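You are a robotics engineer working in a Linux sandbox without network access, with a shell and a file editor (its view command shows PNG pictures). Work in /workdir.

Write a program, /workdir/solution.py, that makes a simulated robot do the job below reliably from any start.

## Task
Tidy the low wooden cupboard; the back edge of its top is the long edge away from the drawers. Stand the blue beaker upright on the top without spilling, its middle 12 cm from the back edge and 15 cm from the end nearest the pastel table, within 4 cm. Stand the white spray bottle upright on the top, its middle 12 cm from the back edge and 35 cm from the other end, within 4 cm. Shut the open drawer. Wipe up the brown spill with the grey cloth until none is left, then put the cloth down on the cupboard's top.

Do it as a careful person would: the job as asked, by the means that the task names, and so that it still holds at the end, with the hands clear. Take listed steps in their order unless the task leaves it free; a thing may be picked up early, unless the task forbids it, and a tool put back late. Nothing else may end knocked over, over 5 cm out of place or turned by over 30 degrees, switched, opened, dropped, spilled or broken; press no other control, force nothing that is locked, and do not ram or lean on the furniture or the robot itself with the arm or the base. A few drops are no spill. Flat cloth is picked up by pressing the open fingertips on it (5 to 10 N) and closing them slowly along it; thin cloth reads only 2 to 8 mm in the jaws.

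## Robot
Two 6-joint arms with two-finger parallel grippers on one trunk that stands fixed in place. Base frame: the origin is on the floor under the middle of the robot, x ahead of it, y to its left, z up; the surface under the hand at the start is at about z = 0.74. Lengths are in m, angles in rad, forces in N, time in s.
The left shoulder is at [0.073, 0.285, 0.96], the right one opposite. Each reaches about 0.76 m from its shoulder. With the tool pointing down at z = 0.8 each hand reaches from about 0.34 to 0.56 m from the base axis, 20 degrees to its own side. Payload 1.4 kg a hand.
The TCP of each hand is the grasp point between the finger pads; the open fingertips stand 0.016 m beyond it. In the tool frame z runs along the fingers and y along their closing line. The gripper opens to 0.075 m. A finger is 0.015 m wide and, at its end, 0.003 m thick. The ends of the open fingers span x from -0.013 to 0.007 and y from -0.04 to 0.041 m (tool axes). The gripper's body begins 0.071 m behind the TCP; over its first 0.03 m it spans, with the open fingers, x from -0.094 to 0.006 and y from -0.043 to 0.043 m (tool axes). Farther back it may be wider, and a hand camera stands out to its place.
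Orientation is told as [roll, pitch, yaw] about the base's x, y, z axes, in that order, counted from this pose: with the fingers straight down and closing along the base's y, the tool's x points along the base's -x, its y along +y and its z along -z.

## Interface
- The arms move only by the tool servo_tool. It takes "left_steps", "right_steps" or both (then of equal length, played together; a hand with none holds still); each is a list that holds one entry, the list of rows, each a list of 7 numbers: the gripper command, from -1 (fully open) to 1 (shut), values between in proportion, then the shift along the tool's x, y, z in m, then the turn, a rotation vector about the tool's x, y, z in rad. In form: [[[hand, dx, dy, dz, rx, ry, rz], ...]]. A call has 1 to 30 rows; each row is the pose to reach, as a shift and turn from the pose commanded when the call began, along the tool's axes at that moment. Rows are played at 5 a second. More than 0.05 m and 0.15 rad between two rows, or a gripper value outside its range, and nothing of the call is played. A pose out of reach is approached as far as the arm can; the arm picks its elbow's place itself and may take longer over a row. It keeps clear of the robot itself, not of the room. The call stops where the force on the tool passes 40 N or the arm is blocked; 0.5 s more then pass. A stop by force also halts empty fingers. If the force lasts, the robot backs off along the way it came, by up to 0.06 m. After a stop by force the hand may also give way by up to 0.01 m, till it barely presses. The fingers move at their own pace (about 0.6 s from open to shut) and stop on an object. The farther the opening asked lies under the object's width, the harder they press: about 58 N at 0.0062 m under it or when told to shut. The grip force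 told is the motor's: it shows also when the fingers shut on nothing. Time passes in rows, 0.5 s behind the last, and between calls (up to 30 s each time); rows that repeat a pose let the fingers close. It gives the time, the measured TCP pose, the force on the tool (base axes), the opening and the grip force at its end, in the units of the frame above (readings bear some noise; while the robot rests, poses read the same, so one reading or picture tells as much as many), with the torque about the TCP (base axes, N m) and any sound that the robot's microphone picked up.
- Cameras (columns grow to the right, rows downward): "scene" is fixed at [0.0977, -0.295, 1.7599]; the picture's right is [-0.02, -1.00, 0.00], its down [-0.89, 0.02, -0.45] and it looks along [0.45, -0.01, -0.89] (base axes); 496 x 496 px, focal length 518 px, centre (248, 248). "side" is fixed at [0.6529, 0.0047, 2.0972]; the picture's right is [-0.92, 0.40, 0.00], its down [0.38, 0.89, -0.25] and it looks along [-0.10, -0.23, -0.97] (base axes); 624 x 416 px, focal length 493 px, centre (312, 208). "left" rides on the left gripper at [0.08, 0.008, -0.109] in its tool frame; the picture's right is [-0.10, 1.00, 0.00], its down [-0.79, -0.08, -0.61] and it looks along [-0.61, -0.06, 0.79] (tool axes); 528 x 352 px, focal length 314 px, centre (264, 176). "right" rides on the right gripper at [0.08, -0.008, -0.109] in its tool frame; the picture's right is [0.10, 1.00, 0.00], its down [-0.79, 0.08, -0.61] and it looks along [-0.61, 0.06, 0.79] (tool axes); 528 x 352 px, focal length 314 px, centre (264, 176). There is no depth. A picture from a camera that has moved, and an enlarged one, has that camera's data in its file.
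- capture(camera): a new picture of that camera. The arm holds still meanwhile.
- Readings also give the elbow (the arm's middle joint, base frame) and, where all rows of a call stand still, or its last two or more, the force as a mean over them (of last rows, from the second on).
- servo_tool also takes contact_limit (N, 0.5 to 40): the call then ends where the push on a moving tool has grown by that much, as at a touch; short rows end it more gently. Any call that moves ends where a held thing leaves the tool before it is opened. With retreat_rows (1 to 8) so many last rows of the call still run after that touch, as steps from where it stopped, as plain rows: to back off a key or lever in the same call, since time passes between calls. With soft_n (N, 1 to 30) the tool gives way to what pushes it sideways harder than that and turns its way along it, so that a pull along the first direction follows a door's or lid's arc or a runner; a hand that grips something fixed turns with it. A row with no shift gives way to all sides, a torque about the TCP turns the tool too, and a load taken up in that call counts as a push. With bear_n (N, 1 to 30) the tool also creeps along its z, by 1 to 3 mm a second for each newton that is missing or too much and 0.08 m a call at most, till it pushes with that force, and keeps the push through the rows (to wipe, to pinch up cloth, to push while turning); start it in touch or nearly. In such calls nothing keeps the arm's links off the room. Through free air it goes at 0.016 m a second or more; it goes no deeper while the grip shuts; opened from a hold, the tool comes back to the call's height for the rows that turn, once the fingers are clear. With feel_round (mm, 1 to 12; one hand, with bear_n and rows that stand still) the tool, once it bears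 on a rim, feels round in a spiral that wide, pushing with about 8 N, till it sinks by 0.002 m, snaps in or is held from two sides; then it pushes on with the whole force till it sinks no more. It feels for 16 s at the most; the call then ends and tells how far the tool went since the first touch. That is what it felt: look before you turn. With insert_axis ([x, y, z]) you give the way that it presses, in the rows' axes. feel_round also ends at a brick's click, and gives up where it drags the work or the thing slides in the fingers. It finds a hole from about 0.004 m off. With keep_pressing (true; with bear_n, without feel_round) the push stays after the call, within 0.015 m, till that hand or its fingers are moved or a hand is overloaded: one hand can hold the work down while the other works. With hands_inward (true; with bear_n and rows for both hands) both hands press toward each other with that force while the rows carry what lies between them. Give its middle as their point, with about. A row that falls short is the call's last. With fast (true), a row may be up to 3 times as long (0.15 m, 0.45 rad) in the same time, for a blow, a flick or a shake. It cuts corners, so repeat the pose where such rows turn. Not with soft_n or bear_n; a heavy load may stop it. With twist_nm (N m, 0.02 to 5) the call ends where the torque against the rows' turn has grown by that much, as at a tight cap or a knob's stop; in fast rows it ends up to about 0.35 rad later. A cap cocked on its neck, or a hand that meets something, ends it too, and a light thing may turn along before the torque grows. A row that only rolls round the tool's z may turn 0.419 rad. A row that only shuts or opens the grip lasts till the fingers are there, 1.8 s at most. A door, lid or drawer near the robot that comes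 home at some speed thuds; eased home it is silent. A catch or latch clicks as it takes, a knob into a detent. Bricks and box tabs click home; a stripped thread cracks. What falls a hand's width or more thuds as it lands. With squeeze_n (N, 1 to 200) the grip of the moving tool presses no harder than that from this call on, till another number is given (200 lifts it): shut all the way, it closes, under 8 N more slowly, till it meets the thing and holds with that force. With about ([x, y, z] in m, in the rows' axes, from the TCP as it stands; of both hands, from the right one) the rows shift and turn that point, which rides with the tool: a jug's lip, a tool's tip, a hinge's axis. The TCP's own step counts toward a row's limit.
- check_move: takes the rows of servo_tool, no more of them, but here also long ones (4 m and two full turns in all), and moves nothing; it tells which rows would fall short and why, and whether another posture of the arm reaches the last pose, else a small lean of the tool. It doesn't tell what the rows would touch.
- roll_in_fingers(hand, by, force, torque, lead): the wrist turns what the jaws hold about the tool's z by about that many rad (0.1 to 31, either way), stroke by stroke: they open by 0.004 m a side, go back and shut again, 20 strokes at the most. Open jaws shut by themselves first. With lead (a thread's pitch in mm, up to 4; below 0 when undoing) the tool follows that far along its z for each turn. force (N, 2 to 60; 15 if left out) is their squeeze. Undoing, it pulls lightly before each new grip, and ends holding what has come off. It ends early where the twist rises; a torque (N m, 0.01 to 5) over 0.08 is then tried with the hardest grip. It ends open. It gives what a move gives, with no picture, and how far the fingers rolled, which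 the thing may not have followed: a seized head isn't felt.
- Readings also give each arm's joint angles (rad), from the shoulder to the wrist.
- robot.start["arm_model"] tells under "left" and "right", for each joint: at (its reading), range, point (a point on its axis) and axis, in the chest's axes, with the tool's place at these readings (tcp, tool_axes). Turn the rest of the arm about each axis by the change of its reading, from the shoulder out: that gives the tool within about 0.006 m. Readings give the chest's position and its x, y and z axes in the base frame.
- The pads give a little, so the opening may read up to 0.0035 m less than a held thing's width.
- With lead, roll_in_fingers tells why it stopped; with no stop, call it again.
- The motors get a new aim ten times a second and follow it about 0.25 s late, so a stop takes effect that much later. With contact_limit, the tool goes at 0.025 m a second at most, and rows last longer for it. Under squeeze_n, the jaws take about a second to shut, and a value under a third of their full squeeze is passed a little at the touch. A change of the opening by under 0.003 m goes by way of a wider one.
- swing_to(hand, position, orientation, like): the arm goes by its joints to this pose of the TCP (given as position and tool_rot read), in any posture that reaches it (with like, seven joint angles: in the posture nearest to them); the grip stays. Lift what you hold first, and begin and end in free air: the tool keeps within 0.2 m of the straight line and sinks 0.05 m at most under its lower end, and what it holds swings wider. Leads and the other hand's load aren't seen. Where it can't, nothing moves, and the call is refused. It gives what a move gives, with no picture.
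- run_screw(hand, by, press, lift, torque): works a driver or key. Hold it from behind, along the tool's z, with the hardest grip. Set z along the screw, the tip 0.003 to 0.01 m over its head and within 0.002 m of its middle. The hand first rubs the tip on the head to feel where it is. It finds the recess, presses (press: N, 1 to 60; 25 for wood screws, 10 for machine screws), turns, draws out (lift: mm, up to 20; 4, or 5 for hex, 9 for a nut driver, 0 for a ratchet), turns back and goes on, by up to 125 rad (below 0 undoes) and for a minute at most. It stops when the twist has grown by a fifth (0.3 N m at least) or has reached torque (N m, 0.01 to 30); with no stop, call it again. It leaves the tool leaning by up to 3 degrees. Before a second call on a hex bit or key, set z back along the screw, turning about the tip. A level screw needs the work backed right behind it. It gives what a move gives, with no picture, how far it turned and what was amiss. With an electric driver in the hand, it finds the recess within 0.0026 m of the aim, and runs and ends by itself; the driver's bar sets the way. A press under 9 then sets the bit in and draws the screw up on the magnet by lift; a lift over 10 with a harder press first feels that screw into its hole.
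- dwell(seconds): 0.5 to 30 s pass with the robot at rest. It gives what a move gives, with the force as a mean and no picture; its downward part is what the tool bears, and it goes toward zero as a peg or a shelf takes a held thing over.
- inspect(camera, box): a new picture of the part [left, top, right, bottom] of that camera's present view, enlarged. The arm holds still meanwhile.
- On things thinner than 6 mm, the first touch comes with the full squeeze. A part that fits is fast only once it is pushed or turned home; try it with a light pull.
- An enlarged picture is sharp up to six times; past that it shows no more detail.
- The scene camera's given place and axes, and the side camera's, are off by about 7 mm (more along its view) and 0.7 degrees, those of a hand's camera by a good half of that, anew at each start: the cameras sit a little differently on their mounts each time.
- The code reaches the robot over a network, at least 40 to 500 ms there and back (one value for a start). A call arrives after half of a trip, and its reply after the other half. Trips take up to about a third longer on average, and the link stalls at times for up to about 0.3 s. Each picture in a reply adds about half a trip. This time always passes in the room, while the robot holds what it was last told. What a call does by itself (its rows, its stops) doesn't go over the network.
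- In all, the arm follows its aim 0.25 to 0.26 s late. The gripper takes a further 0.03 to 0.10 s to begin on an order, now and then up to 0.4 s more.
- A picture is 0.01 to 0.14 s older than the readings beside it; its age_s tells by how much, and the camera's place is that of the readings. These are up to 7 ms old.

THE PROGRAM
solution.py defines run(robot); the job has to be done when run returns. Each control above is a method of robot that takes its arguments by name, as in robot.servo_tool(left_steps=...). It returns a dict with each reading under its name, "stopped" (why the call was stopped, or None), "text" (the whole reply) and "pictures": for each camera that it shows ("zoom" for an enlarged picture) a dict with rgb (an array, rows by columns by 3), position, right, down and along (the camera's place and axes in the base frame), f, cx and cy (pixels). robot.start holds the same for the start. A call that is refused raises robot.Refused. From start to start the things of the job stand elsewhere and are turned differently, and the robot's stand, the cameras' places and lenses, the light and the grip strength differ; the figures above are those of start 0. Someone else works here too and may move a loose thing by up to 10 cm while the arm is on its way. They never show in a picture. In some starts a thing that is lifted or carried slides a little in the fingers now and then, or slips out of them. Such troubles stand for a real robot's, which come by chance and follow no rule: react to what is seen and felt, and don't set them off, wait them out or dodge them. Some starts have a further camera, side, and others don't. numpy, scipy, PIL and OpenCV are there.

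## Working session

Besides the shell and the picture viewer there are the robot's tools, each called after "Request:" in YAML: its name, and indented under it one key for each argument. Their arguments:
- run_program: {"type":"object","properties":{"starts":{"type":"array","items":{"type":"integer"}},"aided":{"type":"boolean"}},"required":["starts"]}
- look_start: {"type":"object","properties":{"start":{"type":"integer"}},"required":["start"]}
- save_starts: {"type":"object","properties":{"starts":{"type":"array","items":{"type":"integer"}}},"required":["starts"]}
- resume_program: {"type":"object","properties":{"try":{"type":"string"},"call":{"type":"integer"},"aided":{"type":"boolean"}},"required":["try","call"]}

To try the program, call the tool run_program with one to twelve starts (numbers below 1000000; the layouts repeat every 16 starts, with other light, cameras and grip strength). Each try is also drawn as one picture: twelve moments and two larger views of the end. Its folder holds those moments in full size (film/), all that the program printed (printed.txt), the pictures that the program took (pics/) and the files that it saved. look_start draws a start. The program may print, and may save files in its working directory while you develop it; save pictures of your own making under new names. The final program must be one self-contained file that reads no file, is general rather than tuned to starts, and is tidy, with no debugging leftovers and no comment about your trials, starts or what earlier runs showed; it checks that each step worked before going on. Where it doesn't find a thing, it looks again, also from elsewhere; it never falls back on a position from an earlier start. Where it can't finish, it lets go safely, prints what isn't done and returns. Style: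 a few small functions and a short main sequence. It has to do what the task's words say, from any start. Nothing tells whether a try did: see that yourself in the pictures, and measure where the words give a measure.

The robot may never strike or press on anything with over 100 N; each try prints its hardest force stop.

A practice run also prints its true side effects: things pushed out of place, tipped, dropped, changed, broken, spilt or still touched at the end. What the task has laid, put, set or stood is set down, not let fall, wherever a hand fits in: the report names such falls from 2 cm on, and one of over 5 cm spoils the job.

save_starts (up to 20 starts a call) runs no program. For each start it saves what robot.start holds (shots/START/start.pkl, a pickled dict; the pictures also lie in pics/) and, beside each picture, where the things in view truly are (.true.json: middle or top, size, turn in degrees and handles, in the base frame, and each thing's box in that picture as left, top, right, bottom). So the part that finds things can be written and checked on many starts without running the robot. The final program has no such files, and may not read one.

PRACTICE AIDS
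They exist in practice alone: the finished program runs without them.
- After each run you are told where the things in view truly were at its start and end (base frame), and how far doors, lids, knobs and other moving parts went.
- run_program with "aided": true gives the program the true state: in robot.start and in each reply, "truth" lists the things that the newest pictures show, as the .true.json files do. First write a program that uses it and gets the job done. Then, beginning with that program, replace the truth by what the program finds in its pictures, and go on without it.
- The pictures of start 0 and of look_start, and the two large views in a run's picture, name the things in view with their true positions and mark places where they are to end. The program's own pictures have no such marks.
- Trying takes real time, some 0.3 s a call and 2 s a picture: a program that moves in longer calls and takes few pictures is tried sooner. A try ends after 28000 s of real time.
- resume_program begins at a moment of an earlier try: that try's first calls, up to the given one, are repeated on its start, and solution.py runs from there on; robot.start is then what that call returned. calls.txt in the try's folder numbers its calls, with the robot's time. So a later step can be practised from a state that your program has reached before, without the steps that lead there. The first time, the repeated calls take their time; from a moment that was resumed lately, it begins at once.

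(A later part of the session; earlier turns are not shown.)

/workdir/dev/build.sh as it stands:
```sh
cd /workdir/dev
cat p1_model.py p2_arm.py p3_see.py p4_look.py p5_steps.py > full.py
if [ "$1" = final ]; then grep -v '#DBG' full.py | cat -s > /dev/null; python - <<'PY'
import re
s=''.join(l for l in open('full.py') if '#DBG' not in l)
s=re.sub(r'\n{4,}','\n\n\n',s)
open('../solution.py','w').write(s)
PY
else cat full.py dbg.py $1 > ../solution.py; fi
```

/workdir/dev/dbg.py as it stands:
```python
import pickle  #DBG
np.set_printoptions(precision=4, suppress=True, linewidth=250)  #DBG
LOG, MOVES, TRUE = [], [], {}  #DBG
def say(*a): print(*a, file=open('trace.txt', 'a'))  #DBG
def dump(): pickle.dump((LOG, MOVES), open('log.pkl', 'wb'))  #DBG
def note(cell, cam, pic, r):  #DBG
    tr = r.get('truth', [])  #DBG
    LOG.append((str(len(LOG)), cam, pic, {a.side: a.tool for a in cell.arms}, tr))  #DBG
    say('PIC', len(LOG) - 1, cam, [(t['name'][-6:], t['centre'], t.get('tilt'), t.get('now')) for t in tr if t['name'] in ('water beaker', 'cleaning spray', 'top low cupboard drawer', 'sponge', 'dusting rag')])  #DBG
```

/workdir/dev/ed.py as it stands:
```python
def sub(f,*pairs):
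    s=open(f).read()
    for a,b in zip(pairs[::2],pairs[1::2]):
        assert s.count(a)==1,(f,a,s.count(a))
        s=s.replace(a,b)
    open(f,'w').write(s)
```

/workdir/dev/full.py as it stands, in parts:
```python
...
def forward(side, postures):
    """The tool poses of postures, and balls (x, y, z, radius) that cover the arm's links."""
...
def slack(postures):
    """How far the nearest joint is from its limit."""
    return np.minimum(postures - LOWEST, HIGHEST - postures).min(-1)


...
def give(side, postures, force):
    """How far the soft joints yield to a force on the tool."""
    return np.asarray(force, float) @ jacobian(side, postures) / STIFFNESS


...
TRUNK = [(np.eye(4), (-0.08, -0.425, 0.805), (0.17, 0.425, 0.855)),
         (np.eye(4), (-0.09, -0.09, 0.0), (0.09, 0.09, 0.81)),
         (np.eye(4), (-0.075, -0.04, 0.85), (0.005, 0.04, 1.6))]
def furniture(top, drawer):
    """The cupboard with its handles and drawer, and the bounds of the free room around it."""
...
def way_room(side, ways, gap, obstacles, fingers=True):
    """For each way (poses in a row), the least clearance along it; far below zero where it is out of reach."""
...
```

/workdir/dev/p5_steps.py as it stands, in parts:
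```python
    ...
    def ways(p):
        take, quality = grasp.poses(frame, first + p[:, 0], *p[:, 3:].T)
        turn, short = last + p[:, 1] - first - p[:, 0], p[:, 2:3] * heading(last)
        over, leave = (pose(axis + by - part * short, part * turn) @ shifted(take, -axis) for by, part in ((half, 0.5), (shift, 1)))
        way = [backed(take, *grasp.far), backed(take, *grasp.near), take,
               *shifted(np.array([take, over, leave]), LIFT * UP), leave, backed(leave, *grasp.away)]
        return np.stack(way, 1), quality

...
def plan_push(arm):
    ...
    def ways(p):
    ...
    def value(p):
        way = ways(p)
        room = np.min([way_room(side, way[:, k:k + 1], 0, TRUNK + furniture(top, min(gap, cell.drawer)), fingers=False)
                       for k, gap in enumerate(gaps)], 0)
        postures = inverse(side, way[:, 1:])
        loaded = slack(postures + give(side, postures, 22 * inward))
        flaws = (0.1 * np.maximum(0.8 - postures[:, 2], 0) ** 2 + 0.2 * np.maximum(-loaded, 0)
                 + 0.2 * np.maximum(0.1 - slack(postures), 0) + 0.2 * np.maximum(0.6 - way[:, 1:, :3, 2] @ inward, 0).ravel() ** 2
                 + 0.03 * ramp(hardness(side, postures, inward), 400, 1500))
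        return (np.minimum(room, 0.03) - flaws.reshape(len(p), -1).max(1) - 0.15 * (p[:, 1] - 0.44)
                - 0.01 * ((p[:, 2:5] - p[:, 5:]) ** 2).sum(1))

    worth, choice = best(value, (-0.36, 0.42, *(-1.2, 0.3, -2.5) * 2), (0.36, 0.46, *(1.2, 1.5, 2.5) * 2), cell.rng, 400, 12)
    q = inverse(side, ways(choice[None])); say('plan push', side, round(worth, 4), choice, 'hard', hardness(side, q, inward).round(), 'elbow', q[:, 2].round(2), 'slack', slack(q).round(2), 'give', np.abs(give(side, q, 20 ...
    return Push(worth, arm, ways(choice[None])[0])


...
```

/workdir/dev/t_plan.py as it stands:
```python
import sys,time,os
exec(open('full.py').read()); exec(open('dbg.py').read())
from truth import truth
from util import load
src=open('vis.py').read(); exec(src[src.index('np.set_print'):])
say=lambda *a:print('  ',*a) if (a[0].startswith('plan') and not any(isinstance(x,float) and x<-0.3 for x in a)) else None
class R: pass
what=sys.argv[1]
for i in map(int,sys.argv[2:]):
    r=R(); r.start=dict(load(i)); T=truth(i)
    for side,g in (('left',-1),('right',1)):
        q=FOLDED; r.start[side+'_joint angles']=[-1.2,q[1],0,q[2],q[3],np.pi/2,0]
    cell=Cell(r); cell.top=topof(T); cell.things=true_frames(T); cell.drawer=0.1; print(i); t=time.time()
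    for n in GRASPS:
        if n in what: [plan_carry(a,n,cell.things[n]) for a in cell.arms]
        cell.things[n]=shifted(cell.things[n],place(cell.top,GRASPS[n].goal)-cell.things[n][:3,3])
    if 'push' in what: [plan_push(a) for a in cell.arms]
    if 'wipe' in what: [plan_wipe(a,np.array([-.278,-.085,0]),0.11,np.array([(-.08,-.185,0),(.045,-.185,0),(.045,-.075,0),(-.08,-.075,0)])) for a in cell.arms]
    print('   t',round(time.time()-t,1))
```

```bash
cd /workdir/dev; export OMP_NUM_THREADS=1; python - <<'E'
from ed import sub
sub('p5_steps.py',"""        loaded = slack(postures + give(side, postures, 22 * inward))
        flaws = (0.1 * np.maximum(0.8 - postures[:, 2], 0) ** 2 + 0.2 * np.maximum(-loaded, 0)
                 + 0.2 * np.maximum(0.1 - slack(postures), 0) + 0.2 * np.maximum(0.6 - way[:, 1:, :3, 2] @ inward, 0).ravel() ** 2
""","""        loaded = postures + give(side, postures, 22 * inward)
        bend = np.linalg.norm(forward(side, loaded)[0][:, :3, 2] - way[:, 1:, :3, 2].reshape(-1, 3), axis=1)
        flaws = (0.1 * np.maximum(0.8 - postures[:, 2], 0) ** 2 + 0.2 * np.maximum(-slack(loaded), 0)
                 + 0.2 * np.maximum(0.1 - slack(postures), 0) + 0.3 * np.maximum(bend - 0.3, 0)
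""","""'give', np.abs(give(side, q, 20 * inward)).max(1).round(2))""","""'bend', np.linalg.norm(forward(side, q + give(side, q, 22 * inward))[0][:, :3, 2] - forward(side, q)[0][:, :3, 2], axis=1).round(2), 'room', [way_room(side, ways(choice[None])[:, k:k + 1], 0, TRUNK + furniture(top, min(gap, cell.drawer)), fingers=False).round(3)[0].item() for k, gap in enumerate(gaps)])""")
E
bash build.sh; python t_plan.py push 0 1 2 4 5 8 10 | cut -c1-290
```

```text
0
   plan push left -0.0615 [-0.29   0.46  -0.619  0.67   0.376 -0.515  0.989  0.713] hard [ 893. 1215. 1618. 2258.] elbow [1.59 1.38 1.16 0.84] slack [0.38 0.29 0.18 0.02] bend [0.52 0.48 0.44 0.41] room [0.07, 0.032, 0.033, 0.022]
   plan push right 0.0031 [-0.102  0.459  0.29   0.347 -1.39   0.146  0.82  -1.372] hard [257. 356. 459. 564.] elbow [1.13 1.16 1.14 1.07] slack [0.29 0.27 0.22 0.16] bend [0.39 0.36 0.32 0.28] room [0.025, 0.029, 0.031, 0.025]
   t 5.0
1
   plan push left 0.0175 [ 0.133  0.455 -0.01   0.438  1.403 -0.074  0.88   1.454] hard [297. 409. 532. 666.] elbow [1.13 1.12 1.1  1.08] slack [0.26 0.22 0.18 0.11] bend [0.36 0.32 0.29 0.25] room [0.032, 0.034, 0.032, 0.029]
   plan push right -0.135 [ 0.239  0.46  -0.193  0.842  1.384 -0.409  0.792  1.315] hard [ 1583.  2679.  5094. 12285.] elbow [1.65 1.42 1.16 0.73] slack [0.15 0.17 0.13 0.  ] bend [0.6  0.61 0.61 0.6 ] room [0.034, 0.036, 0.031, 0.01]
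   t 5.1
2
   plan push left -0.056 [-0.165  0.46  -0.501  0.957  0.602 -0.586  0.988  0.703] hard [1404. 1587. 1793. 2037.] elbow [1.7  1.47 1.23 0.87] slack [0.22 0.2  0.15 0.04] bend [0.38 0.4  0.41 0.41] room [0.05, 0.034, 0.034, 0.023]
   plan push right -0.0021 [ 0.16   0.456 -0.839  0.356 -2.342 -0.366  0.747 -2.491] hard [285. 378. 527. 800.] elbow [1.51 1.4  1.36 1.35] slack [0.33 0.25 0.19 0.14] bend [0.38 0.34 0.29 0.24] room [0.017, 0.016, 0.023, 0.015]
   t 5.6
4
   plan push left -0.1698 [ 0.195  0.46  -0.619  0.939  0.657 -0.569  0.948  1.032] hard [1482. 1927. 2628. 4128.] elbow [1.66 1.44 1.19 0.83] slack [0.22 0.19 0.13 0.  ] bend [0.46 0.48 0.49 0.49] room [-0.052, -0.055, -0.06, -0.06]
   plan push right 0.0147 [-0.154  0.459  0.891  1.063 -0.233  0.488  1.187 -0.247] hard [230. 334. 423. 505.] elbow [1.01 1.07 1.08 1.07] slack [0.12 0.12 0.11 0.09] bend [0.35 0.32 0.29 0.26] room [0.025, 0.024, 0.029, 0.024]
   t 5.6
5
   plan push left -0.1698 [ 0.195  0.46  -0.619  0.939  0.657 -0.569  0.948  1.032] hard [1482. 1927. 2628. 4128.] elbow [1.66 1.44 1.19 0.83] slack [0.22 0.19 0.13 0.  ] bend [0.46 0.48 0.49 0.49] room [-0.052, -0.055, -0.06, -0.06]
   plan push right 0.0147 [-0.154  0.459  0.891  1.063 -0.233  0.488  1.187 -0.247] hard [230. 334. 423. 505.] elbow [1.01 1.07 1.08 1.07] slack [0.12 0.12 0.11 0.09] bend [0.35 0.32 0.29 0.26] room [0.025, 0.024, 0.029, 0.024]
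   t 5.0
8
   plan push left -0.1254 [-0.144  0.46  -0.279  0.681  1.175 -0.385  0.781  1.301] hard [1960. 2985. 4717. 9375.] elbow [1.68 1.42 1.14 0.71] slack [0.29 0.25 0.17 0.  ] bend [0.66 0.64 0.62 0.59] room [0.052, 0.038, 0.036, 0.015]
   plan push right -0.004 [ 0.113  0.423 -0.444  0.401 -2.358 -0.438  0.609 -2.458] hard [422. 553. 677. 795.] elbow [1.47 1.45 1.41 1.34] slack [0.2  0.17 0.14 0.1 ] bend [0.36 0.31 0.29 0.28] room [0.006, 0.005, 0.008, 0.005]
   t 5.0
10
   plan push left -0.1342 [-0.224  0.46  -0.296  1.03   0.476 -0.38   0.826  0.991] hard [1508. 2691. 4978. 8785.] elbow [1.63 1.42 1.15 0.71] slack [0.11 0.16 0.13 0.  ] bend [0.55 0.58 0.59 0.6 ] room [0.029, 0.035, 0.032, 0.011]
   plan push right 0.0176 [-0.125  0.456  0.015  0.465 -1.422  0.055  0.884 -1.494] hard [313. 428. 550. 679.] elbow [1.16 1.15 1.13 1.09] slack [0.27 0.23 0.18 0.12] bend [0.36 0.32 0.28 0.24] room [0.031, 0.035, 0.033, 0.029]
   t 4.7
```

```bash
cd /workdir/dev; cat p1_model.py p2_arm.py
```

```text
from collections import namedtuple
from functools import partial
from itertools import product

import cv2
import numpy as np
from scipy.spatial.transform import Rotation

UP = np.array([0.0, 0.0, 1.0])
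TOP = 0.74                                    # height of the cupboard's top
END, BACK, FRONT = 0.45, 0.235, -0.235        # its edges in its own frame: x to the right, y to the back
DRAWER_LOW, DRAWER_HIGH = 0.285, 0.48


class Trouble(Exception):
    """A step did not work out."""


# ---------------------------------------------------------------- poses (4 x 4, base frame)

def pose(position, yaw=0.0):
    return tool_pose(position, yaw, np.pi)


def tool_pose(position, yaw, tilt, roll=0.0):
    """The fingers lean out from straight down by tilt, toward the heading yaw."""
    angles = np.stack(np.broadcast_arrays(yaw, np.pi - tilt, roll), -1)
    result = np.tile(np.eye(4), angles.shape[:-1] + (1, 1))
    result[..., :3, :3] = Rotation.from_euler('ZYZ', angles).as_matrix()
    result[..., :3, 3] = position
    return result


def place(frame, points):
    origin = frame[:3, 3] if frame.ndim == 2 else frame[:, None, :3, 3]
    return np.asarray(points, float) @ frame[..., :3, :3].swapaxes(-1, -2) + origin


def local(frame, points):
    return (np.asarray(points, float) - frame[:3, 3]) @ frame[:3, :3]


def shifted(frame, shift):
    result = frame.copy()
    result[..., :3, 3] += shift
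    return result


def apart(one, other):
    return np.linalg.norm(one[:3, 3] - other[:3, 3])


def heading(angle):
    return np.stack([np.cos(angle), np.sin(angle), 0 * angle], -1)


def bearing(vector):
    return np.arctan2(vector[1], vector[0])


def between(start, end):
    """Closely spaced poses on the straight way from start to end."""
    shift = end[:3, 3] - start[:3, 3]
    spin = Rotation.from_matrix(end[:3, :3] @ start[:3, :3].T).as_rotvec()
    count = int(max(np.linalg.norm(shift) / 0.004, np.linalg.norm(spin) / 0.015)) + 2
    parts = np.linspace(0, 1, count)[:, None]
    way = np.tile(start, (count, 1, 1))
    way[:, :3, :3] = Rotation.from_rotvec(parts * spin).as_matrix() @ start[:3, :3]
    way[:, :3, 3] += parts * shift
    return way


def through(*corners):
    return np.concatenate([between(a, b) for a, b in zip(corners, corners[1:])])


# ---------------------------------------------------------------- the arm's model
# A posture is (yaw, shoulder, elbow, wrist pitch, wrist bend, roll), alike for both arms.

SHOULDER = {'left': np.array([0.06, 0.3, 0.96]), 'right': np.array([0.06, -0.3, 0.96])}
HUB, UPPER, FORE, KINK, WRIST, HAND, CRANK = 0.02, 0.264, 0.2522, 0.2402, 0.074, 0.1663, 0.044
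LOWEST = np.array([-2.5, -1.45, KINK + 0.2, -1.48, -1.45, -1.98])
HIGHEST = np.array([2.5, 2.0, 2.95, 1.48, 1.45, 1.98])
STIFFNESS = np.array([80.0, 80.0, 80.0, 10.0, 10.0, 10.0])    # N m per rad
BODY_BALLS = np.array([[-0.044, 0, -0.125, 0.034], [-0.085, 0, -0.09, 0.022], [0.085, 0, -0.117, 0.02],
                       [0.05, 0, -0.118, 0.012], [0.015, 0, -0.118, 0.012]]
                      + [[x, y, -0.075, 0.017] for x in (-0.008, -0.044, -0.08) for y in (-0.03, 0, 0.03)])
FINGER_BALLS = np.array([[0, 0.002, 0.01, 0.007], [-0.002, 0.004, -0.008, 0.009], [-0.016, 0.004, -0.008, 0.009],
                         [-0.004, 0.009, -0.03, 0.012], [-0.036, 0.009, -0.03, 0.012], [-0.007, 0.014, -0.053, 0.015],
                         [-0.044, 0.014, -0.053, 0.015], [-0.08, 0.008, -0.055, 0.013]])


def forward(side, postures):
    """The tool poses of postures, and balls (x, y, z, radius) that cover the arm's links."""
    yaw, shoulder, elbow, pitch, bend, roll = np.atleast_2d(postures).T[..., None]
    out, across = heading(yaw[:, 0]), heading(yaw[:, 0] + np.pi / 2)

    def link(angle):
        return np.sin(angle) * out + np.cos(angle) * UP

    root = SHOULDER[side] + HUB * out
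    knee = root + UPPER * link(shoulder)
    wrist = knee + FORE * link(shoulder + elbow - KINK)
    along, under = link(shoulder + elbow + pitch), link(shoulder + elbow + pitch + np.pi / 2)
    centre = wrist + WRIST * along
    z = np.cos(bend) * along + np.sin(bend) * across
    x = np.cos(roll) * under + np.sin(roll) * np.cross(z, under)
    tools = np.tile(np.eye(4), (len(z), 1, 1))
    tools[:, :3] = np.stack([x, np.cross(z, x), z, centre + HAND * z + CRANK * x], -1)
    bracket = knee + 0.06 * link(shoulder + elbow - np.pi / 2)
    balls = [(root + t * (knee - root), 0.035) for t in (0.5, 0.75)] + [(knee, 0.05)]
    balls += [(bracket + t * (wrist - bracket), 0.042) for t in np.linspace(0, 1, 6)]
    balls += [(centre, 0.04), (centre - 0.055 * under, 0.04)]
    return tools, np.stack([np.column_stack([c, np.full(len(c), r)]) for c, r in balls], 1)


def inverse(side, tools):
    """The postures for tool poses; for those out of reach, the elbow is stretched."""
    x, _, z, position = np.reshape(tools, (-1, 4, 4))[:, :3].transpose(2, 0, 1)
    centre = position - HAND * z - CRANK * x - SHOULDER[side]
    yaw = bearing(centre.T)
    out, across = heading(yaw), heading(yaw + np.pi / 2)
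    lean = (np.arctan2((z * out).sum(1), z[:, 2]) + 1) % (2 * np.pi) - 1
    far, high = (centre * out).sum(1) - HUB - WRIST * np.sin(lean), centre[:, 2] - WRIST * np.cos(lean)
    cosine = (far ** 2 + high ** 2 - UPPER ** 2 - FORE ** 2) / (2 * UPPER * FORE)
    fold = np.arccos(np.clip(cosine, -1, 1))
    shoulder = np.arctan2(far, high) - np.arctan2(FORE * np.sin(fold), UPPER + FORE * cosine)
    under = np.cos(lean)[:, None] * out - np.sin(lean)[:, None] * UP
    roll = np.arctan2((x * np.cross(z, under)).sum(1), (x * under).sum(1))
    bend = np.arcsin(np.clip((z * across).sum(1), -1, 1))
    return np.column_stack([yaw, shoulder, fold + KINK, lean - shoulder - fold - KINK, bend, roll])


def slack(postures):
    """How far the nearest joint is from its limit."""
    return np.minimum(postures - LOWEST, HIGHEST - postures).min(-1)


def jacobian(side, postures):
    tips = np.stack([forward(side, postures + 1e-4 * joint)[0][:, :3, 3] for joint in np.eye(7, 6)], -1)
    return (tips[..., :-1] - tips[..., -1:]) / 1e-4


def give(side, postures, force):
    """How far the soft joints yield to a force on the tool."""
    return np.asarray(force, float) @ jacobian(side, postures) / STIFFNESS


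def hardness(side, postures, direction):
    """The force per metre with which the tool resists a shift in this direction."""
    levers = jacobian(side, postures)
    return np.linalg.norm(np.linalg.inv(levers / STIFFNESS @ levers.swapaxes(1, 2) + 1e-7 * np.eye(3)) @ direction, axis=1)


def arm_balls(side, postures, gap, fingers=True):
    """Balls that cover the arm and its hand, for each posture."""
    tools, links = forward(side, postures)
    finger = FINGER_BALLS[FINGER_BALLS[:, 2] < (1 if fingers else -0.05)] + [0, gap / 2, 0, 0]
    hand = np.tile(np.vstack([BODY_BALLS, finger, finger * [1, -1, 1, 1]]), (len(tools), 1, 1))
    hand[..., :3] = hand[..., :3] @ tools[:, :3, :3].transpose(0, 2, 1) + tools[:, None, :3, 3]
    return np.concatenate([links, hand], 1)


# ---------------------------------------------------------------- keeping clear
# An obstacle is (frame, lowest corner, highest corner).

TRUNK = [(np.eye(4), (-0.08, -0.425, 0.805), (0.17, 0.425, 0.855)),
         (np.eye(4), (-0.09, -0.09, 0.0), (0.09, 0.09, 0.81)),
         (np.eye(4), (-0.075, -0.04, 0.85), (0.005, 0.04, 1.6))]


def furniture(top, drawer):
    """The cupboard with its handles and drawer, and the bounds of the free room around it."""
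    high = DRAWER_HIGH - TOP
    return [(top, (-END, FRONT, -TOP), (END, BACK, 0)),
            (top, (-0.055, FRONT - 0.048, -0.22), (0.055, FRONT, -0.04)),
            (top, (-END, FRONT - drawer, -TOP), (END, FRONT, high)),
            (top, (-0.095, FRONT - drawer - 0.048, -0.37), (0.095, FRONT, -0.35)),
            (top, (-2, -2, -TOP), (-END - 0.2, 2, 2)),
            (top, (-2, BACK + 0.2, -TOP), (2, 2, 2)),
            (top, (END + 0.15, -2, -TOP), (2, 2, 0.2))]


def clearance(balls, obstacles):
    """For each posture's balls, the least distance to any obstacle."""
    least = np.full(balls.shape[:-1], np.inf)
    for frame, low, high in obstacles:
        points = local(frame, balls[..., :3])
        outside = np.maximum(low - points, points - high)
        least = np.minimum(least, np.linalg.norm(np.maximum(outside, 0), axis=-1) + np.minimum(outside.max(-1), 0))
    return (least - balls[..., 3]).min(-1)


def sweep(start, end, step=0.05):
    return np.linspace(start, end, int(np.abs(end - start).max() / step) + 2)


def route(start, end, free, rng):
    """Corner postures of a free way from start to end: two trees grow toward each other."""
    trees = ([[start]], [[end]])
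    target = end
    for turn in range(1500):
        tips = []
        for tree in trees if turn % 2 else trees[::-1]:
            branch = min(tree, key=lambda b: np.abs(b[-1] - target).sum())
            line = sweep(branch[-1], target)
            target = line[max(np.argmin(np.append(free(line), False)) - 1, 0)]
            tips.append(branch + [target])
            tree.append(tips[-1])
        if np.allclose(tips[0][-1], tips[1][-1]):
            first, second = tips if turn % 2 else tips[::-1]
            return shortened(first + second[::-1], free)
        target = np.clip(rng.uniform(-0.3, 1.3) * (end - start) + start + rng.normal(0, 0.7, 6), LOWEST + 0.1, HIGHEST - 0.1)
    raise Trouble('no free way for the arm')


def shortened(corners, free):
    line = np.concatenate([sweep(a, b, 0.2) for a, b in zip(corners, corners[1:])])
    kept = [0]
    while kept[-1] < len(line) - 1:
        ends = range(len(line) - 1, kept[-1] + 1, -1)
        kept.append(next((k for k in ends if free(sweep(line[kept[-1]], line[k])).all()), kept[-1] + 1))
    return line[kept]


# ---------------------------------------------------------------- moving

OPEN = 0.075
FOLDED = np.array([0.0, -0.75, 2.0, 0.75, 0.0, 0.0])
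TIP = np.array([0.007, 0.0, 0.016])           # the fingers' foremost corner, in the tool's frame


class Cell:
    """The robot, its newest readings, and what is known of the room."""

    def __init__(self, robot):
        self.robot, self.reply = robot, robot.start
        self.rng = np.random.default_rng(0)
        self.top, self.things = None, {}
        self.drawer, self.pushes, self.latched = 0.0, 0, False
        self.spill = self.stains = self.cloth_place = None
        self.arms = [Arm(self, side) for side in SHOULDER]

    def picture(self, camera):
        reply = self.robot.capture(camera=camera)
        note(self, camera, reply['pictures'][camera], reply)  #DBG
        return reply['pictures'][camera]

    def boxes(self, but=None):
        return [(frame, *bounds(name)) for name, frame in self.things.items() if name != but]


class Arm:
    """One arm. Its joints are soft, so it is told to go beyond where it shall be."""

    def __init__(self, cell, side):
        self.cell, self.side, self.gap = cell, side, OPEN
        self.told, self.trim = self.posture, np.zeros(6)
        self.offset = np.zeros(3)             # from where the scene camera sees a place to where this arm reads it
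        self.aim = self.told  #DBG

    def reading(self, name):
        return self.cell.reply[f'{self.side}_{name}']

    @property
    def tool(self):
        result = pose(self.reading('position'))
        result[:3, :3] = Rotation.from_euler('xyz', self.reading('tool_rot')).as_matrix() * [-1, 1, -1]
        return result

    @property
    def posture(self):
        joints, sign = self.reading('joint angles'), 1 if self.side == 'right' else -1
        return np.array([sign * joints[0], joints[1], joints[3], joints[4], sign * (np.pi / 2 - joints[5]), sign * joints[6]])

    def obstacles(self, but=None):
        cell = self.cell
        other = next(arm for arm in cell.arms if arm is not self)
        frame = pose(SHOULDER[other.side], other.posture[0])
        centres = local(frame, arm_balls(other.side, other.posture, OPEN)[0, :, :3])
        room = [(shifted(box, self.offset), *corners) for box, *corners in cell.boxes(but) + furniture(cell.top, cell.drawer)]
        return room + TRUNK + [(frame, centres.min(0) - 0.05, centres.max(0) + 0.05)]

    def send(self, rows, gaps):
        """Command up to 30 postures in one call; False if the robot stopped on the way."""
        steps = np.linalg.inv(forward(self.side, self.told)[0]) @ forward(self.side, rows)[0]
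        table = np.column_stack([np.clip(1 - 2 * np.broadcast_to(gaps, len(rows)) / OPEN, -1, 1), steps[:, :3, 3],
                                 Rotation.from_matrix(steps[:, :3, :3]).as_rotvec()])
        self.cell.reply = self.cell.robot.servo_tool(**{self.side + '_steps': [table.tolist()]})
        self.show(self.told, rows, self.aim, '')  #DBG
        self.told = self.posture if self.cell.reply['stopped'] else rows[-1]
        return not self.cell.reply['stopped']

    def play(self, postures, step=0.03, force=(0, 0, 0)):
        """Go through postures that begin with the present one; False if the robot stopped on the way."""
        self.aim = postures[-1]  #DBG
        told = postures + self.trim + give(self.side, postures, force)
        told = thinned(self.side, told + np.linspace(1, 0, len(told))[:, None] * (self.told - told[0]), step)
        return all(self.send(told[first:first + 30], self.gap) for first in range(0, len(told), 30))

    def stroke(self, start, *legs, force=np.zeros(3), gaps=None):
        """One call of legs (pose, force to exert, rows); the aim leads the hand by what the joints yield."""
        rows = []
        for end, push, count in legs:
            way = between(start, end)
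            for part in np.arange(1, count + 1) / count:
                posture = inverse(self.side, way[round(part * (len(way) - 1))])
                rows.append((posture + self.trim + give(self.side, posture, force + part * (push - force)))[0])
            start, force = end, push
        self.aim = posture[0]  #DBG
        return self.send(np.array(rows), self.gap if gaps is None else gaps)

    def move(self, *corners, step=0.02):
        if not self.play(inverse(self.side, through(self.tool, *corners)), step):
            raise Trouble(f'the {self.side} arm was stopped: {self.cell.reply["stopped"]}')

    def settle(self, target, within=0.003, step=0.02):
        """Move to a pose, and make up for how far the joints stay behind."""
        for attempt in range(4):
            if apart(self.tool, target) > within:
                self.trim += 0.8 * bool(attempt) * (inverse(self.side, target)[0] - self.posture)
                self.move(target, step=step)

    def relax(self):
        """Stop pushing."""
        self.play(inverse(self.side, between(self.tool, self.tool)))

    def press(self, way, direction, limit):
        """Follow a way, pushing harder where held up, until the force passes the limit; True if a catch clicks first."""
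        depth, force = way[:, :3, 3] @ direction, 0
        while force <= limit:
            before = self.tool[:3, 3] @ direction
            aim = way[min(np.searchsorted(depth, before + 0.012), len(way) - 1)]
            self.play(inverse(self.side, between(self.tool, aim)), 0.008, force * direction)
            if 'click' in str(self.cell.reply.get('heard')):
                return True
            if self.tool[:3, 3] @ direction - before < 0.004:
                force += 3
        return False

    def rub(self, target, force):
        """Slide to a pose, pressing down."""
        along = (target - self.tool)[:3, 3] * (1, 1, 0)
        self.play(inverse(self.side, between(self.tool, target)), 0.02, force * (0.4 * along / np.linalg.norm(along) - UP))

    def grip(self, gap):
        self.gap = gap
        self.send([self.told], gap)
        return self.reading('finger_gap')

    def travel(self, goal, gap=OPEN):
        """Go to a posture, well clear of everything."""
        self.gap = gap
        ends, obstacles = np.array([self.posture, goal]), self.obstacles()

        def room(postures):
            return clearance(arm_balls(self.side, postures, self.gap), obstacles)

        tight = room(ends) - 0.003

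        def free(postures):
            turned = np.abs(postures[:, None] - ends).max(-1)
            return room(postures) > np.minimum((tight + 0.06 * np.maximum(turned - 0.15, 0)).min(1), 0.055)

        corners = route(*ends, free, self.cell.rng)
        self.told, self.trim = self.posture, np.zeros(6)
        if not self.play(np.concatenate([sweep(a, b, 0.005) for a, b in zip(corners, corners[1:])])):
            raise Trouble(f'the {self.side} arm was stopped: {self.cell.reply["stopped"]}')

    def show(self, before, rows, goal, tag):  #DBG
        r = self.cell.reply  #DBG
        err = (1000 * (self.tool[:3, 3] - forward(self.side, goal)[0][0, :3, 3])).round()  #DBG
        MOVES.append((self.side, before, np.array(rows), goal, self.posture, None, self.reading('force'), self.reading('moment'), r['stopped']))  #DBG
        say('   ', self.side[0], len(rows), 't', r['time'], self.reading('position'), 'err', err, 'F', self.reading('force'), 'gap', self.reading('finger_gap'), 'q', self.posture.round(2), 'lag', (1000 * (self.posture - rows[-1])).round(), tag or '', r['stopped'] or '', [l for l in r['text'].split('\n') if not l.startswith(('left', 'right', 'chest', 'time'))] or '')  #DBG


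def thinned(side, postures, step):
    """Evenly spread postures of a dense way, no farther apart than a row may be."""
    way = forward(side, postures)[0]
    shifts = np.linalg.norm(np.diff(way[:, :3, 3], axis=0), axis=1)
    turns = Rotation.from_matrix(way[1:, :3, :3] @ way[:-1, :3, :3].transpose(0, 2, 1)).magnitude()
    length = np.append(0, np.cumsum(np.maximum(shifts, 0.3 * turns) / step + 1e-9))
    marks = np.linspace(0, length[-1], int(length[-1]) + 2)[1:]
    return np.column_stack([np.interp(marks, length, joint) for joint in postures.T])


def best(value, low, high, rng, count=400, rounds=8):
    """The highest value and its parameters between low and high: sampled, then narrowed down."""
    tried = rng.uniform(low, high, (4 * count, len(low)))
    values = value(tried)
    for spread in np.geomspace(0.1, 0.004, rounds):
        order = np.argsort(-values)[:max(count // 15, 10)]
        base, one, other = tried[rng.choice(order, (3, count))]
        fresh = np.clip(base + 0.6 * (one - other) + rng.normal(0, spread, base.shape) * np.subtract(high, low), low, high)
        tried, values = np.vstack([tried[order], fresh]), np.append(values[order], value(fresh))
    return values.max(), tried[values.argmax()]


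def way_room(side, ways, gap, obstacles, fingers=True):
    """For each way (poses in a row), the least clearance along it; far below zero where it is out of reach."""
    postures = inverse(side, ways).reshape(len(ways), -1, 6)
    room = slack(postures).min(1)
    room[np.abs(np.diff(postures, axis=1)).max((1, 2), initial=0) > 1.2] = -9
    good = room > 0
    room -= 1
    if good.any():
        balls = arm_balls(side, postures[good].reshape(-1, 6), gap, fingers)
        room[good] = clearance(balls, obstacles).reshape(good.sum(), -1).min(1)
    return room


def tip_at(position, yaw, tilt, roll=0.0):
    """The tool pose that has the fingers' foremost corner at this position."""
    result = tool_pose(position, yaw, tilt, roll)
    result[..., :3, 3] -= result[..., :3, :3] @ TIP
    return result
```

```bash
cd /workdir/dev; cat p3_see.py p4_look.py
```

```text
# ---------------------------------------------------------------- seeing
# A thing's shape is a list of convex parts (colour, corner points); the bottle's nozzle points along its x.

def rings(*levels):
    """Corner points of a round part; a level is (height, half length, half width)."""
    around = heading(np.linspace(0, 2 * np.pi, 28, endpoint=False))
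    return np.vstack([around * [long, wide, 0] + height * UP for height, long, wide in levels])


def slab(half, *profile):
    return np.array([[x, y, z] for x, z in profile for y in (-half, half)])


BODY = np.array([[0.0, 0.052, 0.028], [0.097, 0.0535, 0.029], [0.113, 0.05, 0.0273], [0.137, 0.038, 0.021],
                 [0.165, 0.0223, 0.0197], [0.184, 0.014, 0.0137], [0.21, 0.0135, 0.0135]])
TRIGGER = slab(0.006, (0.037, 0.202), (0.044, 0.202), (0.0465, 0.221), (0.04, 0.245), (0.032, 0.245))
HEEL = slab(0.012, (-0.041, 0.232), (-0.031, 0.226), (-0.018, 0.24), (-0.023, 0.268), (-0.033, 0.262))
SHAPES = {
    'beaker': [('blue', rings((0, 0.04, 0.04), (0.13, 0.0445, 0.0445)))],
    'bottle': [('white', rings(*pair)) for pair in zip(BODY, BODY[1:])] + [
        ('orange', rings((0.21, 0.0163, 0.0163), (0.228, 0.0163, 0.0163))),
        ('orange', rings((0.228, 0.01, 0.01), (0.24, 0.01, 0.01))),
        ('white', slab(0.012, (-0.023, 0.24), (0.01, 0.241), (0.043, 0.249), (0.043, 0.27), (-0.023, 0.268))),
        ('orange', slab(0.008, (0.043, 0.25), (0.0575, 0.25), (0.0575, 0.266), (0.043, 0.266))),
        ('orange', TRIGGER), ('white', HEEL)],
    'sponge': [('green', slab(0.03, (-0.045, 0.008), (0.045, 0.008), (0.045, 0.03), (-0.045, 0.03)))]}
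YAWS = {'beaker': [0.0], 'bottle': np.arange(16) * np.pi / 8, 'sponge': np.arange(8) * np.pi / 8}
CELL = 0.0015
FLAT = np.moveaxis(np.mgrid[-END:END:CELL, FRONT + 0.01:BACK:CELL, 0:1][..., 0], 0, -1)    # points all over the top


def bounds(name):
    points = np.vstack([points for _, points in SHAPES[name]])
    return points.min(0), points.max(0)


def grid(xs, ys, step):
    """Points of a level grid over these ranges."""
    return np.mgrid[xs[0]:xs[1]:step, ys[0]:ys[1]:step, 0:1].reshape(3, -1).T


def project(picture, points):
    seen = np.asarray(points) - picture['position']
    depth = np.maximum(seen @ picture['along'], 0.01)
    return np.stack([picture['cx'] - 0.5 + picture['f'] * (seen @ picture['right']) / depth,
                     picture['cy'] - 0.5 + picture['f'] * (seen @ picture['down']) / depth], -1)


def sample(picture, image, points):
    """An image's values where rows of points show in the picture; nan outside it."""
    return cv2.remap(image, np.float32(project(picture, points)), None, cv2.INTER_LINEAR, borderValue=[np.nan] * 3)


def blur(image, pixels):
    return cv2.GaussianBlur(image, (0, 0), pixels)


def ramp(values, low, high):
    return np.clip((values - low) / (high - low), 0, 1)


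def logs(picture):
    return np.log(blur(np.float32(picture['rgb']), 0.8) + 8)


def colours(picture):
    """For each colour, how much every pixel looks like it, from 0 to 1."""
    red, green, blue = logs(picture).transpose(2, 0, 1)
    lit = ramp(green, 3.2, 3.9)
    return {'wood': np.exp(-((red - green - 0.16) / 0.13) ** 4 - ((green - blue - 0.26) / 0.17) ** 4) * ramp(green, 3.9, 4.8),
            'blue': ramp(blue - red, -0.05, 0.25) * ramp(blue - green, -0.3, -0.12) * lit,
            'green': ramp(green - np.maximum(red, blue), 0.05, 0.25) * lit,
            'orange': ramp(red - blue, 0.5, 1.3) * ramp(red, 4.0, 4.9),
            'white': ramp(blue - np.abs(red - blue - 0.06), 3.9, 5.4)}


def outline(picture, shape, frame, spacing):
    """The colour edges that a thing shows: for each colour, points and their outward directions in its frame."""
    canvas, hulls = np.full(picture['rgb'].shape[:2], -1, np.float32), {}
    eye = local(frame, picture['position'])
    for part in np.argsort([-np.linalg.norm(points.mean(0) - eye) for _, points in shape]):
        pixels = np.int32(16 * project(picture, place(frame, shape[part][1])))
        hulls[part] = cv2.convexHull(pixels, returnPoints=False)[:, 0]
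        cv2.fillConvexPoly(canvas, pixels[hulls[part]], int(part), shift=4)
    names, edges = np.array([colour for colour, _ in shape] + ['']), {}
    pixel = np.linalg.norm(eye) / picture['f']
    for part, hull in hulls.items():
        loop = shape[part][1][np.append(hull, hull[0])]
        length = np.append(0, np.cumsum(np.linalg.norm(np.diff(loop, axis=0), axis=1)))
        marks = np.arange(0, length[-1], spacing)
        points, ahead = (np.column_stack([np.interp(marks + lead, length, axis) for axis in loop.T]) for lead in (0, 1e-5))
        out = np.cross(ahead - points, points - eye)
        out /= np.linalg.norm(out, axis=1, keepdims=True)
        x, y = np.int32(project(picture, place(frame, [points - 2 * pixel * out, points + 2 * pixel * out])) + 0.5).transpose(2, 0, 1)
        inner, outer = np.int32(canvas[np.clip(y, 0, canvas.shape[0] - 1), np.clip(x, 0, canvas.shape[1] - 1)])
        within = ((x > 8) & (y > 8) & (x < canvas.shape[1] - 8) & (y < canvas.shape[0] - 8)).all(0)
        shown = within & (inner == part) & (names[outer] != names[part])
        edges.setdefault(shape[part][0], []).extend(np.stack([points, out], 1)[shown])
    return {colour: np.array(pairs) for colour, pairs in edges.items() if pairs}


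def contrast(picture, maps, edges, frames, rim):
    """For each frame, how much more the colours show a rim's width inside the edges than outside them.

    White in shade can be darker than what lies behind it, so its edges count either way."""
    total = np.zeros(len(frames))
    for colour, pairs in edges.items():
        inner, outer = (sample(picture, maps[colour], place(frames, pairs[:, 0] + side * pairs[:, 1])) for side in (-rim, rim))
        step = np.nan_to_num(inner - outer)
        total += (np.maximum(step, -0.8 * step) if colour == 'white' else step).sum(1)
    return total / max(sum(map(len, edges.values())), 30)


def softened(picture, maps, point, rim):
    pixels = 0.7 * rim * picture['f'] / np.linalg.norm(point - picture['position'])
    return {colour: blur(image, pixels) for colour, image in maps.items()}


def find_top(picture, rng):
    """The frame of the cupboard's top and how well it fits: wood on it, none beyond its back edge and its ends."""
    points = np.vstack([np.linspace((-END, BACK, 0), (END, BACK, 0), 40)]
                       + [np.linspace((x, FRONT, 0), (x, BACK, 0), 20) for x in (-END, END)])
    edges = {'wood': np.stack([points, np.repeat([(0, 1, 0), (-1, 0, 0), (1, 0, 0)], (40, 20, 20), 0)], 1)}
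    face, maps = grid((-0.4, 0.4), (-0.2, 0.2), 0.08), colours(picture)
    found, span = np.array([0.4, 0.0, 0.0]), np.array([0.6, 1.0, 1.2])

    def frames(p):
        return pose(np.column_stack([p[:, :2], np.full(len(p), TOP)]), np.arctan2(p[:, 1], p[:, 0]) - np.pi / 2 + p[:, 2])

    def value(p):
        covered = np.nan_to_num(sample(picture, soft['wood'], place(frames(p), face))).mean(1)
        return contrast(picture, soft, edges, frames(p), rim) + 20 * rim * covered

    for rim, count in ((0.03, 1500), (0.012, 500), (0.004, 200)):
        soft = softened(picture, maps, TOP * UP, rim)
        match, found = best(value, found - span, found + span, rng, count)
        span = np.array([4, 4, 6]) * rim
    return frames(found[None])[0], match


def search(picture, name, top):
    """The frame on the cupboard's top in which a thing shows best, roughly."""
    soft, tried = softened(picture, colours(picture), top[:3, 3], 0.007), []
    shifts = grid((-0.11, 0.11), (-0.12, 0.12), 0.008) @ top[:3, :3].T
    for middle in place(top, grid((-0.33, 0.34), (-0.12, 0.13), 0.22)):
        for yaw in YAWS[name]:
            frames = pose(middle + shifts, np.full(len(shifts), bearing(top[:3, 0]) + yaw))
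            edges = outline(picture, SHAPES[name], pose(middle, bearing(top[:3, 0]) + yaw), 0.008)
            values = contrast(picture, soft, edges, frames, 0.007)
            tried.append((values.max(), frames[values.argmax()]))
    return max(tried, key=lambda pair: pair[0])[1]


def fit(picture, name, frame, spans, rng, pivot):
    """The frame near this one (by spans of shift, and of turn about the pivot) that fits a picture, and how well."""
    maps, spans, found = colours(picture), np.array(spans) + 1e-9, np.zeros(6)

    def frames(p):
        result = pose(pivot + p[:, :3], np.zeros(len(p)))
        result[:, :3, :3] = Rotation.from_rotvec(p[:, 3:]).as_matrix()
        return result @ shifted(frame, -pivot)

    def value(p):
        return contrast(picture, soft, edges, frames(p), rim) - 0.01 * ((p / spans) ** 2).sum(1)

    for rim, reach in ((0.006, 1.0), (0.003, 0.6), (0.0015, 0.3), (0.0015, 0.15)):
        soft = softened(picture, maps, pivot, rim)
        edges = outline(picture, SHAPES[name], frames(found[None])[0], 0.002)
        match, found = best(value, found - reach * spans, found + reach * spans, rng, 200, 14)
    return frames(found[None])[0], match


def drawer_gap(picture, top):
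    """How far the drawer stands out, if its grey inside shows behind its wooden front."""
    gaps, across = np.mgrid[0.03:0.25:0.002, -0.38:0.38:0.01]
    red, _, blue = logs(picture).transpose(2, 0, 1)
    inside, front = (sample(picture, red - blue, place(top, np.stack([across, FRONT - gaps + back, 0 * gaps + DRAWER_HIGH - TOP], -1)))
                     for back in (0.03, 0.01))
    edge = (ramp(np.nan_to_num(front - inside), 0, 0.5) * (inside < 0.25)).mean(1)
    say('drawer edge', edge.max(), gaps[edge.argmax(), 0])  #DBG
    if edge.max() > 0.18:
        return gaps[edge.argmax(), 0]


def flat_view(picture, top, boxes):
    """The colours at the points of FLAT, against that of the wood; nan where one of the boxes stands in the way."""
    image = logs(picture)
    for frame, low, high in boxes:
        corners = place(frame, list(product(*zip(np.subtract(low, 0.015), np.add(high, 0.015)))))
        if ((corners - picture['position']) @ picture['along']).min() > 0.03:
            cv2.fillConvexPoly(image, cv2.convexHull(np.int32(project(picture, corners))), [np.nan] * 3)
    view = sample(picture, image, place(top, FLAT))
    return view - np.nanmedian(view, (0, 1))


def patches(mask, least):
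    """The parts of a mask over FLAT that are at least so many points wide."""
    return cv2.morphologyEx(np.uint8(mask), cv2.MORPH_OPEN, np.ones((least, least))) > 0


def grown(mask, margin):
    return cv2.dilate(np.uint8(mask), np.ones((2 * round(margin / CELL) + 1,) * 2)) > 0


def cloth_depth(view):
    """For each point of FLAT, how far it lies inside the grey cloth."""
    grey = (view[..., 0] - view[..., 2] < -0.18) & (view[..., 1] > -0.9)
    solid = cv2.morphologyEx(cv2.medianBlur(np.uint8(grey), 7), cv2.MORPH_CLOSE, np.ones((17, 17)))
    return CELL * cv2.distanceTransform(np.pad(solid, 1), cv2.DIST_L2, 5)[1:-1, 1:-1]


def puddle(view):
    """Which points of FLAT are browner and darker than the wood."""
    return patches((view[..., 0] - view[..., 2] > 0.22) & (view[..., 2] < -0.35), 7)


def stains(view):
    """Which points of FLAT are darker or yellower than the wood around them."""
    blue = np.uint8(np.clip(128 + 100 * np.nan_to_num(view[..., 2]), 0, 255))
    return patches(cv2.medianBlur(blue, 41) - np.int16(blue) > 15, 3) | puddle(view)


# ---------------------------------------------------------------- looking

LOOKOUT = np.array([0.0, -0.3, 1.7, 1.35, 0.0, 0.0])


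def hidden(picture, balls, points):
    """For each posture's balls, the share of the points that they hide from a camera."""
    rays = points - picture['position']
    rays /= np.linalg.norm(rays, axis=1, keepdims=True)
    centres = balls[..., :3] - picture['position']
    misses = (centres ** 2).sum(-1)[..., None] - (centres @ rays.T) ** 2
    return (misses < (balls[..., 3:] + 0.02) ** 2).any(-2).mean(-1)


def park(cell):
    """Fold the arms where they are clear of everything and hide least of the cupboard's top."""
    postures = FOLDED + np.linspace(-2.2, 2.2, 23)[:, None] * np.eye(6)[0]
    points = place(cell.top, np.mgrid[-END:END:19j, FRONT:BACK:9j, 0:0.15:2j].reshape(3, -1).T)
    for arm in cell.arms:
        if np.abs(arm.posture - FOLDED)[1:].max() > 0.2:
            balls = arm_balls(arm.side, postures, OPEN)
            cost = hidden(cell.robot.start['pictures']['scene'], balls, points) + 0.004 * np.abs(postures[:, 0] - arm.posture[0])
            arm.travel(postures[np.argmin(cost + (clearance(balls, arm.obstacles()) < 0.06))])


def close_up(cell, points):
    """An enlarged picture of the part of the scene that shows these points."""
    picture = cell.robot.start['pictures']['scene']
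    pixels, size = project(picture, points), picture['rgb'].shape[1::-1]
    box = [*np.clip(pixels.min(0), 0, np.subtract(size, 20)), *np.clip(pixels.max(0), 20, size)]
    reply = cell.robot.inspect(camera='scene', box=[int(edge) for edge in box])
    note(cell, 'zoom', reply['pictures']['zoom'], reply)  #DBG
    return reply['pictures']['zoom']


def views(cell):
    """Pictures of the cupboard's top from one place after another, each with the top's frame as seen from there."""
    yield cell.picture('scene'), cell.top
    if 'side' in cell.robot.start['pictures']:
        picture = cell.picture('side')
        yield picture, find_top(picture, cell.rng)[0]
    for arm, across in product(cell.arms, (-0.2, 0.2)):
        yaw = bearing(place(cell.top, (across, 0, 0)) - SHOULDER[arm.side])
        posture = LOOKOUT + yaw * np.eye(6)[0]
        if slack(posture) > 0 and clearance(arm_balls(arm.side, posture, OPEN), arm.obstacles()) > 0.05:
            arm.travel(posture)
            yield cell.picture(arm.side), shifted(cell.top, arm.offset)


def find(cell, name, finder):
    """What the finder makes out in the first view that shows it."""
    for picture, top in views(cell):
        found = finder(picture, top)
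        park(cell)
        if found is not None:
            return found
    raise Trouble(f'the {name} is not to be seen')


def open_view(cell, picture, top):
    """The colours over the top, but for where the robot or a thing stands in the way."""
    balls = np.vstack([arm_balls(arm.side, arm.posture, OPEN)[0] for arm in cell.arms])
    arms = [(pose(ball[:3]), [-0.7 * ball[3]] * 3, [0.7 * ball[3]] * 3) for ball in balls]
    return flat_view(picture, top, cell.boxes() + TRUNK[:1] + arms)


def spot(cell, name, picture, top):
    """Note and return a thing's frame, if the picture shows it standing on the top."""
    rough = search(picture, name, top)
    frame, match = fit(picture, name, rough, (0.015, 0.015, 0, 0, 0, 0.3), cell.rng, rough[:3, 3])
    say('spot', name, round(match, 2), local(top, frame[:3, 3]))  #DBG
    if match > 0.14:
        cell.things[name] = cell.top @ np.linalg.inv(top) @ frame
        return cell.things[name]


def spot_all(cell, picture):
    for name in SHAPES:
        spot(cell, name, picture, cell.top)


def survey(cell, picture):
    """Note where the cupboard, its drawer and the things on it are; True if the cupboard shows well."""
    top, match = find_top(picture, cell.rng)
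    if match > 0.15 or cell.top is None:
        cell.top = top
        cell.drawer = drawer_gap(picture, top) or cell.drawer
        spot_all(cell, picture)
    return match > 0.15 or None


def sees_cupboard(cell):
    return find(cell, 'cupboard', lambda picture, _: survey(cell, picture))


def sight(arm, name, span):
    """A thing's frame as this arm reads places, from the hand's camera; the scene tells if the thing has been moved."""
    cell, known = arm.cell, arm.cell.things[name]
    spot(cell, name, cell.picture('scene'), cell.top)
    picture = cell.picture(arm.side)
    for seen in [cell.things[name], known] if apart(cell.things[name], known) > 0.015 else [known]:
        frame = shifted(seen, arm.offset)
        pivot = frame[:3, 3] + GRASPS[name].height * UP
        fitted, match = fit(picture, name, frame, (span, span, span, 0.12, 0.12, 0.2), cell.rng, pivot)
        offset = arm.offset + place(fitted, local(frame, pivot)) - pivot
        say('sight', name, round(match, 2), offset - arm.offset, np.degrees(Rotation.from_matrix(fitted[:3, :3] @ frame[:3, :3].T).as_rotvec()).round(1), 'MOVED' * (seen is not known))  #DBG
        if match > 0.14 and np.linalg.norm(offset) < 0.065:
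            cell.things[name], arm.offset = seen, offset
            return shifted(seen, offset)
    raise Trouble(f'the {name} is not where it was')
```

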